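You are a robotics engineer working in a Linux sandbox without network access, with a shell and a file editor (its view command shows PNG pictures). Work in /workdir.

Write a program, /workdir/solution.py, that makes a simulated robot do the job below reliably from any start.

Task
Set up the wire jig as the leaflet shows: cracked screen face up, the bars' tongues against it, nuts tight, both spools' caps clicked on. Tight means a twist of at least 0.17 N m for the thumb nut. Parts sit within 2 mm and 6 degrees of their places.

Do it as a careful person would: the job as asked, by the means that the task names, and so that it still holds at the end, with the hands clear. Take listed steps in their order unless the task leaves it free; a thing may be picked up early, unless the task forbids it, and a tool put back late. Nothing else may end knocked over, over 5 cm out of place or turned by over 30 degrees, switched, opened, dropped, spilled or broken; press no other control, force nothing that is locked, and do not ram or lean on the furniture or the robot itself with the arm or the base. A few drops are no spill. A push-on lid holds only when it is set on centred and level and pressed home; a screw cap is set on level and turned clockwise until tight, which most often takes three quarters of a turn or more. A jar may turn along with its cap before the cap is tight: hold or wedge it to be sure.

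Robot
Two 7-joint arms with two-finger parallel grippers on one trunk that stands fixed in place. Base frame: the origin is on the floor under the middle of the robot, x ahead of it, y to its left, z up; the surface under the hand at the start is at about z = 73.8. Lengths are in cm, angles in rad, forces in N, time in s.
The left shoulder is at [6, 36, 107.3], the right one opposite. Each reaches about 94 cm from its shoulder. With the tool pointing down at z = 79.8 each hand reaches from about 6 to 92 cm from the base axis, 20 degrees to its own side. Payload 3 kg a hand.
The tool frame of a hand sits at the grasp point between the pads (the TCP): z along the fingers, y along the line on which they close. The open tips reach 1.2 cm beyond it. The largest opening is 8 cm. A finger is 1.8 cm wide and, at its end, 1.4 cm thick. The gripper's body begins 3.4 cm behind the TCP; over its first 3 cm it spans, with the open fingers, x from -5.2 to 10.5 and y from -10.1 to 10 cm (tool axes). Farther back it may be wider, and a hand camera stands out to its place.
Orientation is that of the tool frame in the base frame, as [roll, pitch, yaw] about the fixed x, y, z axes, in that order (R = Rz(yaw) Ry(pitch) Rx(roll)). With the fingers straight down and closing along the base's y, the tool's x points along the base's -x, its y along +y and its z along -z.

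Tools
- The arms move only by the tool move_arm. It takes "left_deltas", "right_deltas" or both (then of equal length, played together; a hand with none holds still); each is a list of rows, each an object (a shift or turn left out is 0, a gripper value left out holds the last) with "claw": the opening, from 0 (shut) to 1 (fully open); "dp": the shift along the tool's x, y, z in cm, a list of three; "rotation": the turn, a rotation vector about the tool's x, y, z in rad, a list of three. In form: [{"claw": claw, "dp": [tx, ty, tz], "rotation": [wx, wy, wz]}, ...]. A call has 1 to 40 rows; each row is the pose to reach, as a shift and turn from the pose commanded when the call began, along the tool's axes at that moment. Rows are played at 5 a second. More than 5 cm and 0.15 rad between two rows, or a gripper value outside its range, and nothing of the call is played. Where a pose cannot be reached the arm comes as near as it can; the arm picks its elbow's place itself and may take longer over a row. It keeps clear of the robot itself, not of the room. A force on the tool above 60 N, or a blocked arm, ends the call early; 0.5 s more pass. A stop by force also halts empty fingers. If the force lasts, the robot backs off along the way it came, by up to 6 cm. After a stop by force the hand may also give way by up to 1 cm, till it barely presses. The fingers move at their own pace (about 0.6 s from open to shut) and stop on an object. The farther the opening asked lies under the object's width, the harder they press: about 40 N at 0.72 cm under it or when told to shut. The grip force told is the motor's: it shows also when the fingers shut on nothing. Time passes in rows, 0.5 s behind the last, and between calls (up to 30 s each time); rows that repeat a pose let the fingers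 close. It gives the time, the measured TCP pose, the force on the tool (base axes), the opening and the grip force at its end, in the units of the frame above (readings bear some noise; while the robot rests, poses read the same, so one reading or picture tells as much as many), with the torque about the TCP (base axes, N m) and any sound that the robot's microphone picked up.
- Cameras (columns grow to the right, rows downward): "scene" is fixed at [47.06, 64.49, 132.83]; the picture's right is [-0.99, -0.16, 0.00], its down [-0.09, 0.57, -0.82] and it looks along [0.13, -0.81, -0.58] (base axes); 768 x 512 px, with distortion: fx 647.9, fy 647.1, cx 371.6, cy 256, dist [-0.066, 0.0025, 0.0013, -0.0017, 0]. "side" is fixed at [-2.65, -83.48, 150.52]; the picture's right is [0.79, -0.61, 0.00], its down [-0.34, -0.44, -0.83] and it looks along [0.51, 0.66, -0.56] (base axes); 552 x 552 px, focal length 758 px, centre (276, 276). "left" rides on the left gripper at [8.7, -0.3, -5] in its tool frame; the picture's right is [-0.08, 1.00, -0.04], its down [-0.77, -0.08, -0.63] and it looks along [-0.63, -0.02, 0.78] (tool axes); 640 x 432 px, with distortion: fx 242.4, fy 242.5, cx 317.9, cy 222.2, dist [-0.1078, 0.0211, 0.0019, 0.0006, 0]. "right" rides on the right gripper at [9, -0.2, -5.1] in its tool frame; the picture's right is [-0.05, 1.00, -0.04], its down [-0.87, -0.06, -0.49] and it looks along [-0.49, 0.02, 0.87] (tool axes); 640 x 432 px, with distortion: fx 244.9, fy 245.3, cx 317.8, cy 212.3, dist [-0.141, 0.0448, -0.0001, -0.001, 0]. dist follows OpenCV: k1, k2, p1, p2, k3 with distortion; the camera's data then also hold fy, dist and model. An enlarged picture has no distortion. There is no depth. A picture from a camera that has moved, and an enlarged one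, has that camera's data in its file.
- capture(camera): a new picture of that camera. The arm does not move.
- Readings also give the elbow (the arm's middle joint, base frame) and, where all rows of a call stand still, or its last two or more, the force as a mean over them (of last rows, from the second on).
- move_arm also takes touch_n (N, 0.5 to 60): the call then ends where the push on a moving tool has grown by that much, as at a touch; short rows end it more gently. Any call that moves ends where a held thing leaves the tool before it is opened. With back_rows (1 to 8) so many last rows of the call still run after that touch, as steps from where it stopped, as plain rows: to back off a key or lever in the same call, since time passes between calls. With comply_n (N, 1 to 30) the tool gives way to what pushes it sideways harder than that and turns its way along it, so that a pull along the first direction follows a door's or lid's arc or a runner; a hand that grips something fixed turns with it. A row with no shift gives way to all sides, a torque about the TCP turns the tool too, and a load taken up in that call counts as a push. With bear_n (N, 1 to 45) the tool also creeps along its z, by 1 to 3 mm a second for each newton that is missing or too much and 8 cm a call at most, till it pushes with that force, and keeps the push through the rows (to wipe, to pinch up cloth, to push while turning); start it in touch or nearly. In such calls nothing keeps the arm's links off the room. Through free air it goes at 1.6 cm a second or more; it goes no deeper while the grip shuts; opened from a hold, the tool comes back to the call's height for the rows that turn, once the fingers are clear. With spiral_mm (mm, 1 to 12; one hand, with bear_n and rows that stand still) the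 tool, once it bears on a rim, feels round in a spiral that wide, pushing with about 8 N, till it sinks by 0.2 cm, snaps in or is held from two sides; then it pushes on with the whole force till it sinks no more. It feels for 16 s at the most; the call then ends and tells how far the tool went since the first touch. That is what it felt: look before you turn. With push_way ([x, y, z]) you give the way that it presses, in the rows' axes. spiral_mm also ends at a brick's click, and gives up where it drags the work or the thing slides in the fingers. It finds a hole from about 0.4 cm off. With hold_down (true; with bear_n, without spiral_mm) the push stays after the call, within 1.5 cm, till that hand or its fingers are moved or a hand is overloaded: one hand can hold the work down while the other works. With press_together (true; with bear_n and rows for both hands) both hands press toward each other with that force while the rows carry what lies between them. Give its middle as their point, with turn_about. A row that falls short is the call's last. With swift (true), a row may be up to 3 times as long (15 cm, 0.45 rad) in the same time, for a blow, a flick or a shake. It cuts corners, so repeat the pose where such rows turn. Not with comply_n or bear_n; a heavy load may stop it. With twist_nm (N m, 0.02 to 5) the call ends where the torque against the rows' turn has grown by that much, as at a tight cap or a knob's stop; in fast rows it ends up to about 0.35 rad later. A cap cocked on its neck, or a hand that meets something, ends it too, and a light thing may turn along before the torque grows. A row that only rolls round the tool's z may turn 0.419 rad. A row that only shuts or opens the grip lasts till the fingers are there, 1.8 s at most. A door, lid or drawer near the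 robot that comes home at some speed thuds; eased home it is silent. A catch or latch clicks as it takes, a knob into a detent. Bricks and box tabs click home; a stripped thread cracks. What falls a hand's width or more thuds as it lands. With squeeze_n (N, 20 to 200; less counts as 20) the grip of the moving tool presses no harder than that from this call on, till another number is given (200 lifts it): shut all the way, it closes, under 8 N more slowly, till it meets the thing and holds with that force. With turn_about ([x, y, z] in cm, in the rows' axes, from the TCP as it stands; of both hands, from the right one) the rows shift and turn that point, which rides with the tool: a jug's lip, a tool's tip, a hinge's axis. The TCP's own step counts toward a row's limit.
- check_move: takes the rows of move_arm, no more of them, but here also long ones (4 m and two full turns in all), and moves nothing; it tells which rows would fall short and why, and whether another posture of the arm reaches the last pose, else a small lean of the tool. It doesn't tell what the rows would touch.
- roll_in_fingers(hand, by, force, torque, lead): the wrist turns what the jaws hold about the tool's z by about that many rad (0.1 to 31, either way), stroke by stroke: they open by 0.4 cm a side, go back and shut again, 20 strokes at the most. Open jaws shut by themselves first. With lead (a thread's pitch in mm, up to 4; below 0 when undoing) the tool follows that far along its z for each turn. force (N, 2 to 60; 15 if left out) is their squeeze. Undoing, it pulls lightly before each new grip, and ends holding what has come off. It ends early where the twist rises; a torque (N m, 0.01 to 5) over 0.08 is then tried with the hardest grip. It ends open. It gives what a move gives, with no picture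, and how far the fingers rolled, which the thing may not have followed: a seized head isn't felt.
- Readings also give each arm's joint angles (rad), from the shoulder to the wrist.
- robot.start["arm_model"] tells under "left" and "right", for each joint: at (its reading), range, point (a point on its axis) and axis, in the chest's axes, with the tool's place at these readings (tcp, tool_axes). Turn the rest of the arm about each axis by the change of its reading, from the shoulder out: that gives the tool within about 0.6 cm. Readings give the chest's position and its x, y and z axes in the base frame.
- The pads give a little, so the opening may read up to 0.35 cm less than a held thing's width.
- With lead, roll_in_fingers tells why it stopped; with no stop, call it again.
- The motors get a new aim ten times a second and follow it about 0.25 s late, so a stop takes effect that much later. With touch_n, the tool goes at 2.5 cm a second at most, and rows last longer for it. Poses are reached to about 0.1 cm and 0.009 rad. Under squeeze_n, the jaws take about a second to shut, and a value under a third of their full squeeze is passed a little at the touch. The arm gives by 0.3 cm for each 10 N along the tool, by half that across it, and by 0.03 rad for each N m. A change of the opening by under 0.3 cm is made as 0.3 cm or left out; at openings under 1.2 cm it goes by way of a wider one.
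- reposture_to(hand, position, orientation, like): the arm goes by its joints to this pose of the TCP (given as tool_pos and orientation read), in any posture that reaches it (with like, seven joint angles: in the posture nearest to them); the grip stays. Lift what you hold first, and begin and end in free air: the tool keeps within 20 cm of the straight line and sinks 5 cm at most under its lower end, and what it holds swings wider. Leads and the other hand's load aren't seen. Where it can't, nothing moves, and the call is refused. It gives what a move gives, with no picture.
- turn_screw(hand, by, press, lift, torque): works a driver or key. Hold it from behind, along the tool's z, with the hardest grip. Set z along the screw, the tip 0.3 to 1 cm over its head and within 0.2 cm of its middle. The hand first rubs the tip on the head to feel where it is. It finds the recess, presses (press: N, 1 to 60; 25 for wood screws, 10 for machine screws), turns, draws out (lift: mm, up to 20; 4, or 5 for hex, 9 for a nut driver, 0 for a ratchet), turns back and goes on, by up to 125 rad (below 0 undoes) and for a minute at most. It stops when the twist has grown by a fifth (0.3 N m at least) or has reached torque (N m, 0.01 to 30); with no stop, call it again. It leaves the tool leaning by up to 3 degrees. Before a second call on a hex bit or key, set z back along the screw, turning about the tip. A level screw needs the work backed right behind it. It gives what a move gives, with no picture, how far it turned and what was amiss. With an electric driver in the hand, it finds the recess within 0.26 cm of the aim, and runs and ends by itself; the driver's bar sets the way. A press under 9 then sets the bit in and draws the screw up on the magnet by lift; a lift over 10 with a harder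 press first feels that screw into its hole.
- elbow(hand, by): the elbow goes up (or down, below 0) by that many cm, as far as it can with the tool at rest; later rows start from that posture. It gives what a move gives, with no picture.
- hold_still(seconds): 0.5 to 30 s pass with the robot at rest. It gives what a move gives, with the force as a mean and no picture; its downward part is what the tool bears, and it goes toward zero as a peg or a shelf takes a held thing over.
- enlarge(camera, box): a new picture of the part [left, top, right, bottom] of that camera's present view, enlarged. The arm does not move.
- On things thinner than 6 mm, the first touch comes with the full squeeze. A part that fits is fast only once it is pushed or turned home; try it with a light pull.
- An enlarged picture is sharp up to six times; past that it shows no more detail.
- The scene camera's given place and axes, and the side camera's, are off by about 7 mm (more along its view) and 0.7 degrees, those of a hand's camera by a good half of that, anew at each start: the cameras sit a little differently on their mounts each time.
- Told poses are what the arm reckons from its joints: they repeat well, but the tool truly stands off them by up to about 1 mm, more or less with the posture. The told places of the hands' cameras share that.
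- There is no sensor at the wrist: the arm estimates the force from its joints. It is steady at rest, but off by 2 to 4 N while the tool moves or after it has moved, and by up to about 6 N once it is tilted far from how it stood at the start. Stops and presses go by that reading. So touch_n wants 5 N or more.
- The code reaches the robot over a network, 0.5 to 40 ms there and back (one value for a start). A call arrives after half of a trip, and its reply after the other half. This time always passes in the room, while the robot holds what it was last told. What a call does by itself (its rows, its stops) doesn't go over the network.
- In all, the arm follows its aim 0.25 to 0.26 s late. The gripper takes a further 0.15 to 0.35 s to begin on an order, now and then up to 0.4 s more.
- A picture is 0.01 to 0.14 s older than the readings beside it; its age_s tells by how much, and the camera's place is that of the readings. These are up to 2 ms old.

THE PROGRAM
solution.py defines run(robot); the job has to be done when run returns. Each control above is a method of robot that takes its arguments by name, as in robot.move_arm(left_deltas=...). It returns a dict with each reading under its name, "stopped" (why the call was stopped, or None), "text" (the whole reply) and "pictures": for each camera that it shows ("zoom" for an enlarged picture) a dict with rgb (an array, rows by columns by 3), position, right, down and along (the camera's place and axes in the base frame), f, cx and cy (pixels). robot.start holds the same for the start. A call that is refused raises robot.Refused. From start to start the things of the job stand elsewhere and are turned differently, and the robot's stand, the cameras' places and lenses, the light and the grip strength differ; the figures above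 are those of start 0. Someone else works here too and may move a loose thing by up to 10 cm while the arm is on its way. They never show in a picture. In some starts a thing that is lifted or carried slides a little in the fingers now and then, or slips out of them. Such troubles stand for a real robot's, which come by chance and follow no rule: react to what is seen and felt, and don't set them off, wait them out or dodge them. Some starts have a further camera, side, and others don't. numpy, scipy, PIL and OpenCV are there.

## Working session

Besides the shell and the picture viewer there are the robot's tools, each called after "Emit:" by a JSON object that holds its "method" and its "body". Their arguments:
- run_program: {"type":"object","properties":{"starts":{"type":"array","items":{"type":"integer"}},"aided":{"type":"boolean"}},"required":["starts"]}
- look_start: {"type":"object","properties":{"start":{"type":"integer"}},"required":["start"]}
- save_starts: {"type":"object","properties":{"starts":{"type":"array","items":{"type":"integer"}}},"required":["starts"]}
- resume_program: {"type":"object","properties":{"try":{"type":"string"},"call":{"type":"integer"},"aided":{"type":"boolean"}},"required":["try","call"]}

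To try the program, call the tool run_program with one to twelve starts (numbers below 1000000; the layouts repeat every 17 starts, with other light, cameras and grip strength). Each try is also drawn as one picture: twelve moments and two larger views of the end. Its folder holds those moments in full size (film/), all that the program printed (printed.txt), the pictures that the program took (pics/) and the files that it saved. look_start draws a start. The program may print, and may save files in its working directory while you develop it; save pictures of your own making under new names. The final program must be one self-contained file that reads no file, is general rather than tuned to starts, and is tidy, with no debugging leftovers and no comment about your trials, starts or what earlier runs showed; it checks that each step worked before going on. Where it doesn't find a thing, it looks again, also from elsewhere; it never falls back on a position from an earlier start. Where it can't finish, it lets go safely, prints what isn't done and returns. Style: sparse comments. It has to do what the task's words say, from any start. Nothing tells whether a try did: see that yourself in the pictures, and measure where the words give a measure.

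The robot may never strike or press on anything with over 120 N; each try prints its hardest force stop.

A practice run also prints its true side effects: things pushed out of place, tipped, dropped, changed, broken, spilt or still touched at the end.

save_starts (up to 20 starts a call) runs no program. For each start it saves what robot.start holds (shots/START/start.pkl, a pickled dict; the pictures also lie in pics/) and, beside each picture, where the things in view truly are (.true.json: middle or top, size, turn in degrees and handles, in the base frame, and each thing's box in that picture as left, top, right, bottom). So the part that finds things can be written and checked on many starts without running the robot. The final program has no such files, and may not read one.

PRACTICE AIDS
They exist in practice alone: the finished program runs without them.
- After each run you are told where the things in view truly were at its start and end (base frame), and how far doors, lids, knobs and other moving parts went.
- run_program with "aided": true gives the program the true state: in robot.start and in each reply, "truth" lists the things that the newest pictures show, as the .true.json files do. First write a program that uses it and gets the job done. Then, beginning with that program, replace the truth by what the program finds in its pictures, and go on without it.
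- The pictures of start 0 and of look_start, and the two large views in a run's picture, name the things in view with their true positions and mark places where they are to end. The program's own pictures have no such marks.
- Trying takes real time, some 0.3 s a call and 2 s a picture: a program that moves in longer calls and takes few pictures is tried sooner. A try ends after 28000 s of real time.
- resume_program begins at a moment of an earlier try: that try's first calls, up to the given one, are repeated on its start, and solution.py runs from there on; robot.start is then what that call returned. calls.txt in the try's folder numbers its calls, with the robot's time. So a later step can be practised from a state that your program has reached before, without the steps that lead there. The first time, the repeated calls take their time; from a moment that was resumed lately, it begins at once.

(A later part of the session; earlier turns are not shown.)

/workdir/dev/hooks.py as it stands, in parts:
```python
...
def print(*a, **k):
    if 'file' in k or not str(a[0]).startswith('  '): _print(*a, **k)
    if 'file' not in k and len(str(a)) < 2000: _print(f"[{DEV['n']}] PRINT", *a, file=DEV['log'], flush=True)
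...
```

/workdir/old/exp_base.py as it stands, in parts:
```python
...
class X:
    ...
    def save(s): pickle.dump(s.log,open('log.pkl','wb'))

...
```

```bash
cd /workdir && cmp solution.py old/clean_v9.py && echo same && wc -l solution.py && python tools/lint.py; ls runs | tail -14; ls runs/044_start510011; ls runs/044_start510011/film | tail -5
```

```text
same
1602 solution.py
042_start927483
043_start927483
044_start510002
044_start510004
044_start510005
044_start510006
044_start510007
044_start510008
044_start510010
044_start510011
044_start510012
044_start510014
044_start510016
044_start527014
calls.txt
film
film.png
pics
printed.txt
solution.py
07_435s.png
08_541s.png
09_744s.png
10_872s.png
11_1008s.png
```

```bash
cd /workdir && python - <<'E'
import glob
from PIL import Image, ImageDraw
ds=sorted(glob.glob('runs/044_start*'))
W,H=640,432
for k in range(2):
    M=Image.new('RGB',(W*3,H*2))
    for i,d in enumerate(ds[6*k:6*k+6]):
        ps=sorted(glob.glob(d+'/pics/*.png'))
        im=Image.open(ps[-1]).convert('RGB'); print(d,ps[-1],im.size)
        im.thumbnail((W,H))
        ImageDraw.Draw(im).text((5,5),d[-6:],fill=(255,0,0))
        M.paste(im,((i%3)*W,(i//3)*H))
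    M.save(f'tmp/end{k}.png')
E
for d in runs/044_start*; do cmp $d/solution.py solution.py; echo "== $d"; tail -8 $d/printed.txt; done
```

```text
runs/044_start510002 runs/044_start510002/pics/676_zoom.png (640, 435)
runs/044_start510004 runs/044_start510004/pics/635_zoom.png (640, 435)
runs/044_start510005 runs/044_start510005/pics/831_zoom.png (640, 435)
runs/044_start510006 runs/044_start510006/pics/761_zoom.png (640, 435)
runs/044_start510007 runs/044_start510007/pics/765_zoom.png (640, 435)
runs/044_start510008 runs/044_start510008/pics/653_zoom.png (640, 435)
runs/044_start510010 runs/044_start510010/pics/774_zoom.png (640, 435)
runs/044_start510011 runs/044_start510011/pics/599_zoom.png (640, 435)
runs/044_start510012 runs/044_start510012/pics/674_zoom.png (640, 435)
runs/044_start510014 runs/044_start510014/pics/781_zoom.png (640, 435)
runs/044_start510016 runs/044_start510016/pics/650_zoom.png (640, 435)
runs/044_start527014 runs/044_start527014/pics/724_zoom.png (640, 435)
== runs/044_start510002
Trouble: the right arm did not get through (stopped in row 5 (right hand): the held thing left the tool; the commanded pose is now the measured one)
The wire jig is set up.
== runs/044_start510004
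The wire jig is set up.
== runs/044_start510005
Trouble: the nut is no longer where it lay
The wire jig is set up.
== runs/044_start510006
Trouble: the nut is no longer where it lay
Trouble: no loose spool is to be seen
The wire jig is set up.
== runs/044_start510007
Trouble: the bar is no longer where it lay
Trouble: the right arm did not get through (stopped in row 5 (right hand): the held thing left the tool; the commanded pose is now the measured one)
The wire jig is set up.
== runs/044_start510008
The wire jig is set up.
== runs/044_start510010
Trouble: the bar is no longer where it lay
The wire jig is set up.
== runs/044_start510011
The wire jig is set up.
== runs/044_start510012
The wire jig is set up.
== runs/044_start510014
Trouble: the nut is not between the fingers
The wire jig is set up.
== runs/044_start510016
Trouble: the bar is no longer where it lay
The wire jig is set up.
== runs/044_start527014
The wire jig is set up.
```

View /workdir/runs/044_start510011/film.png

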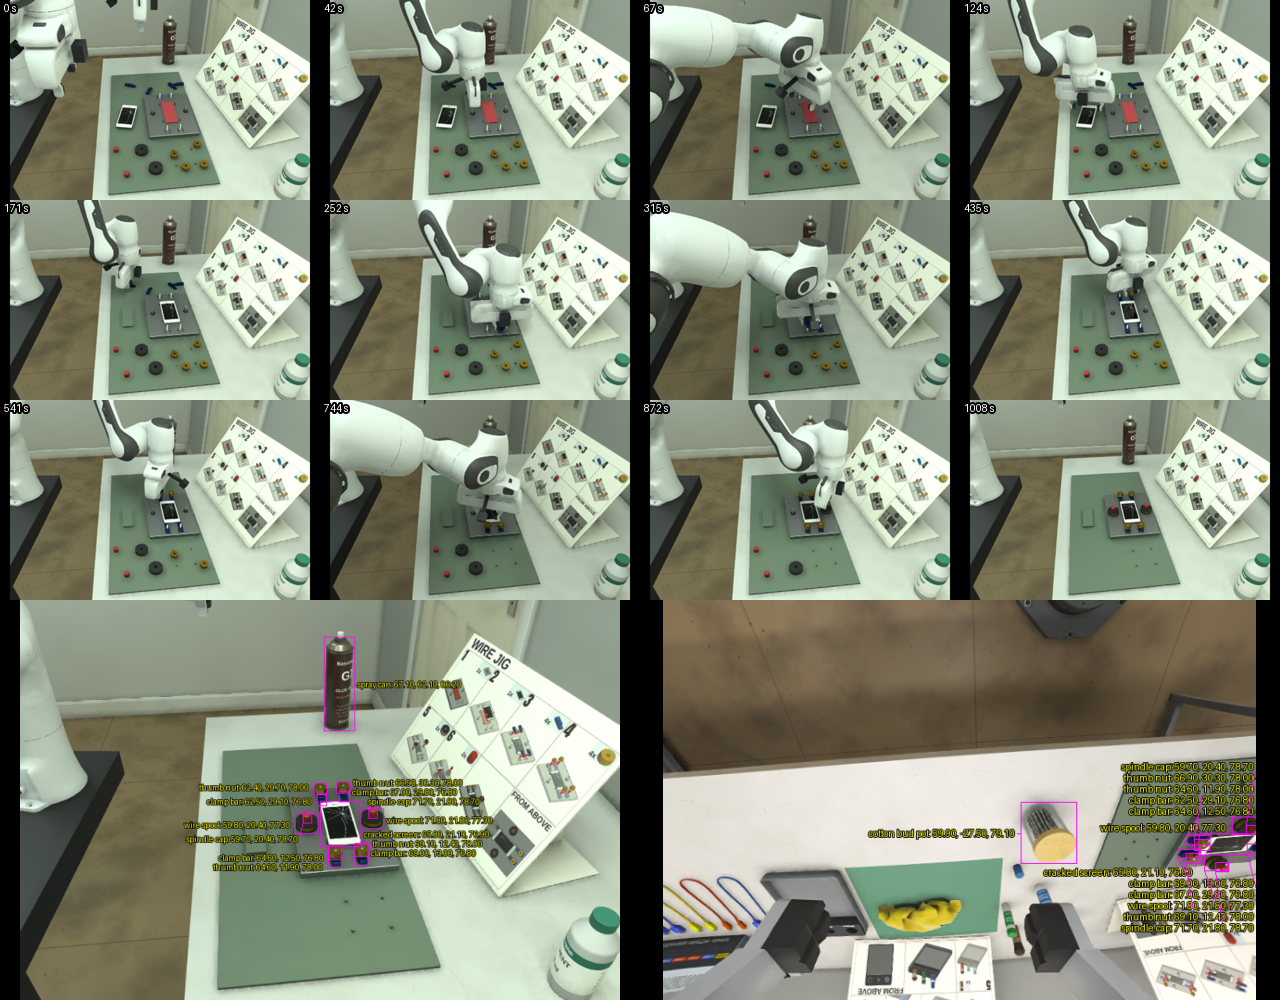

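View /workdir/tmp/end0.png

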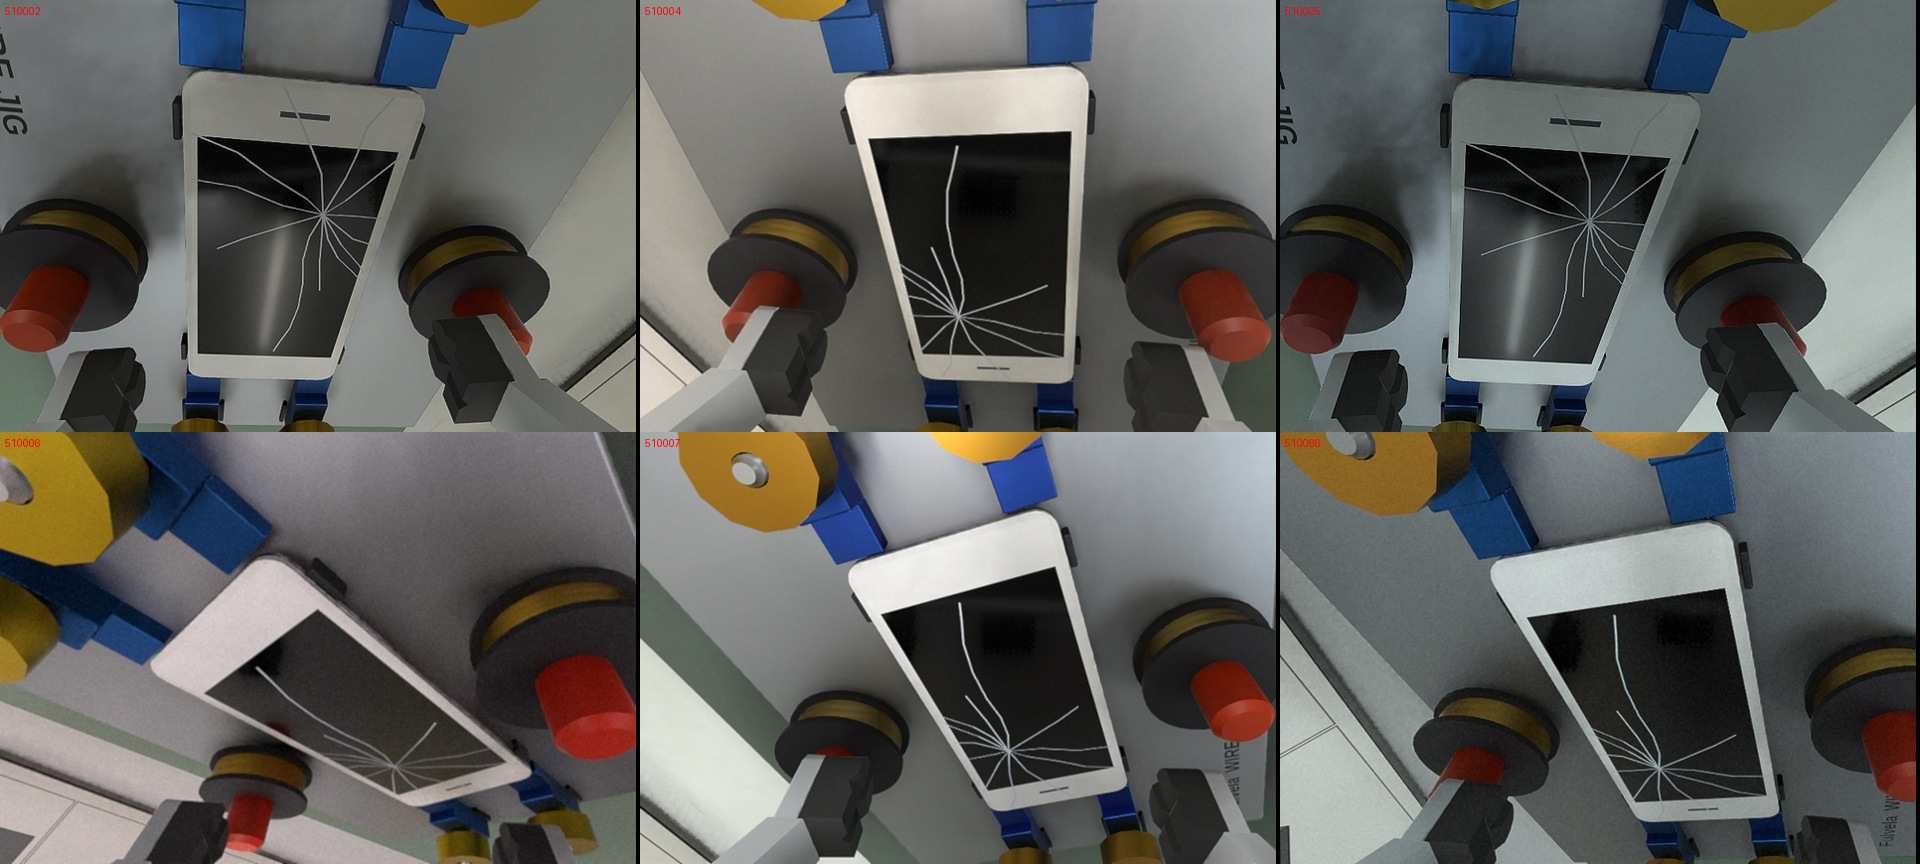

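View /workdir/tmp/end1.png

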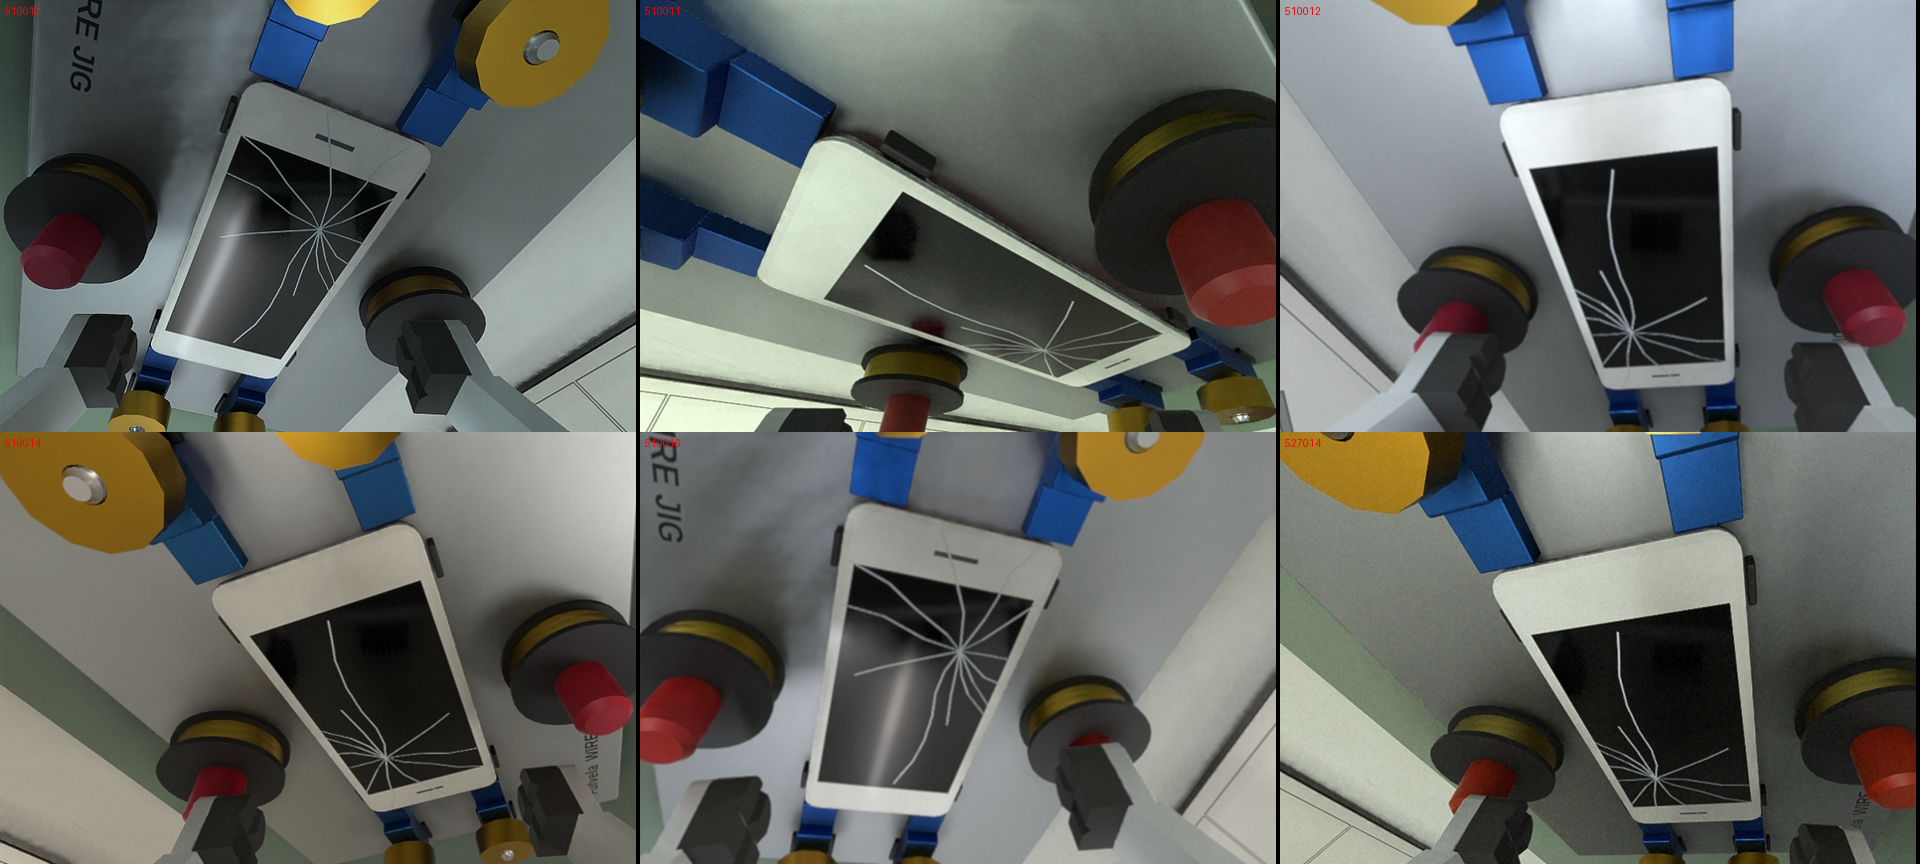

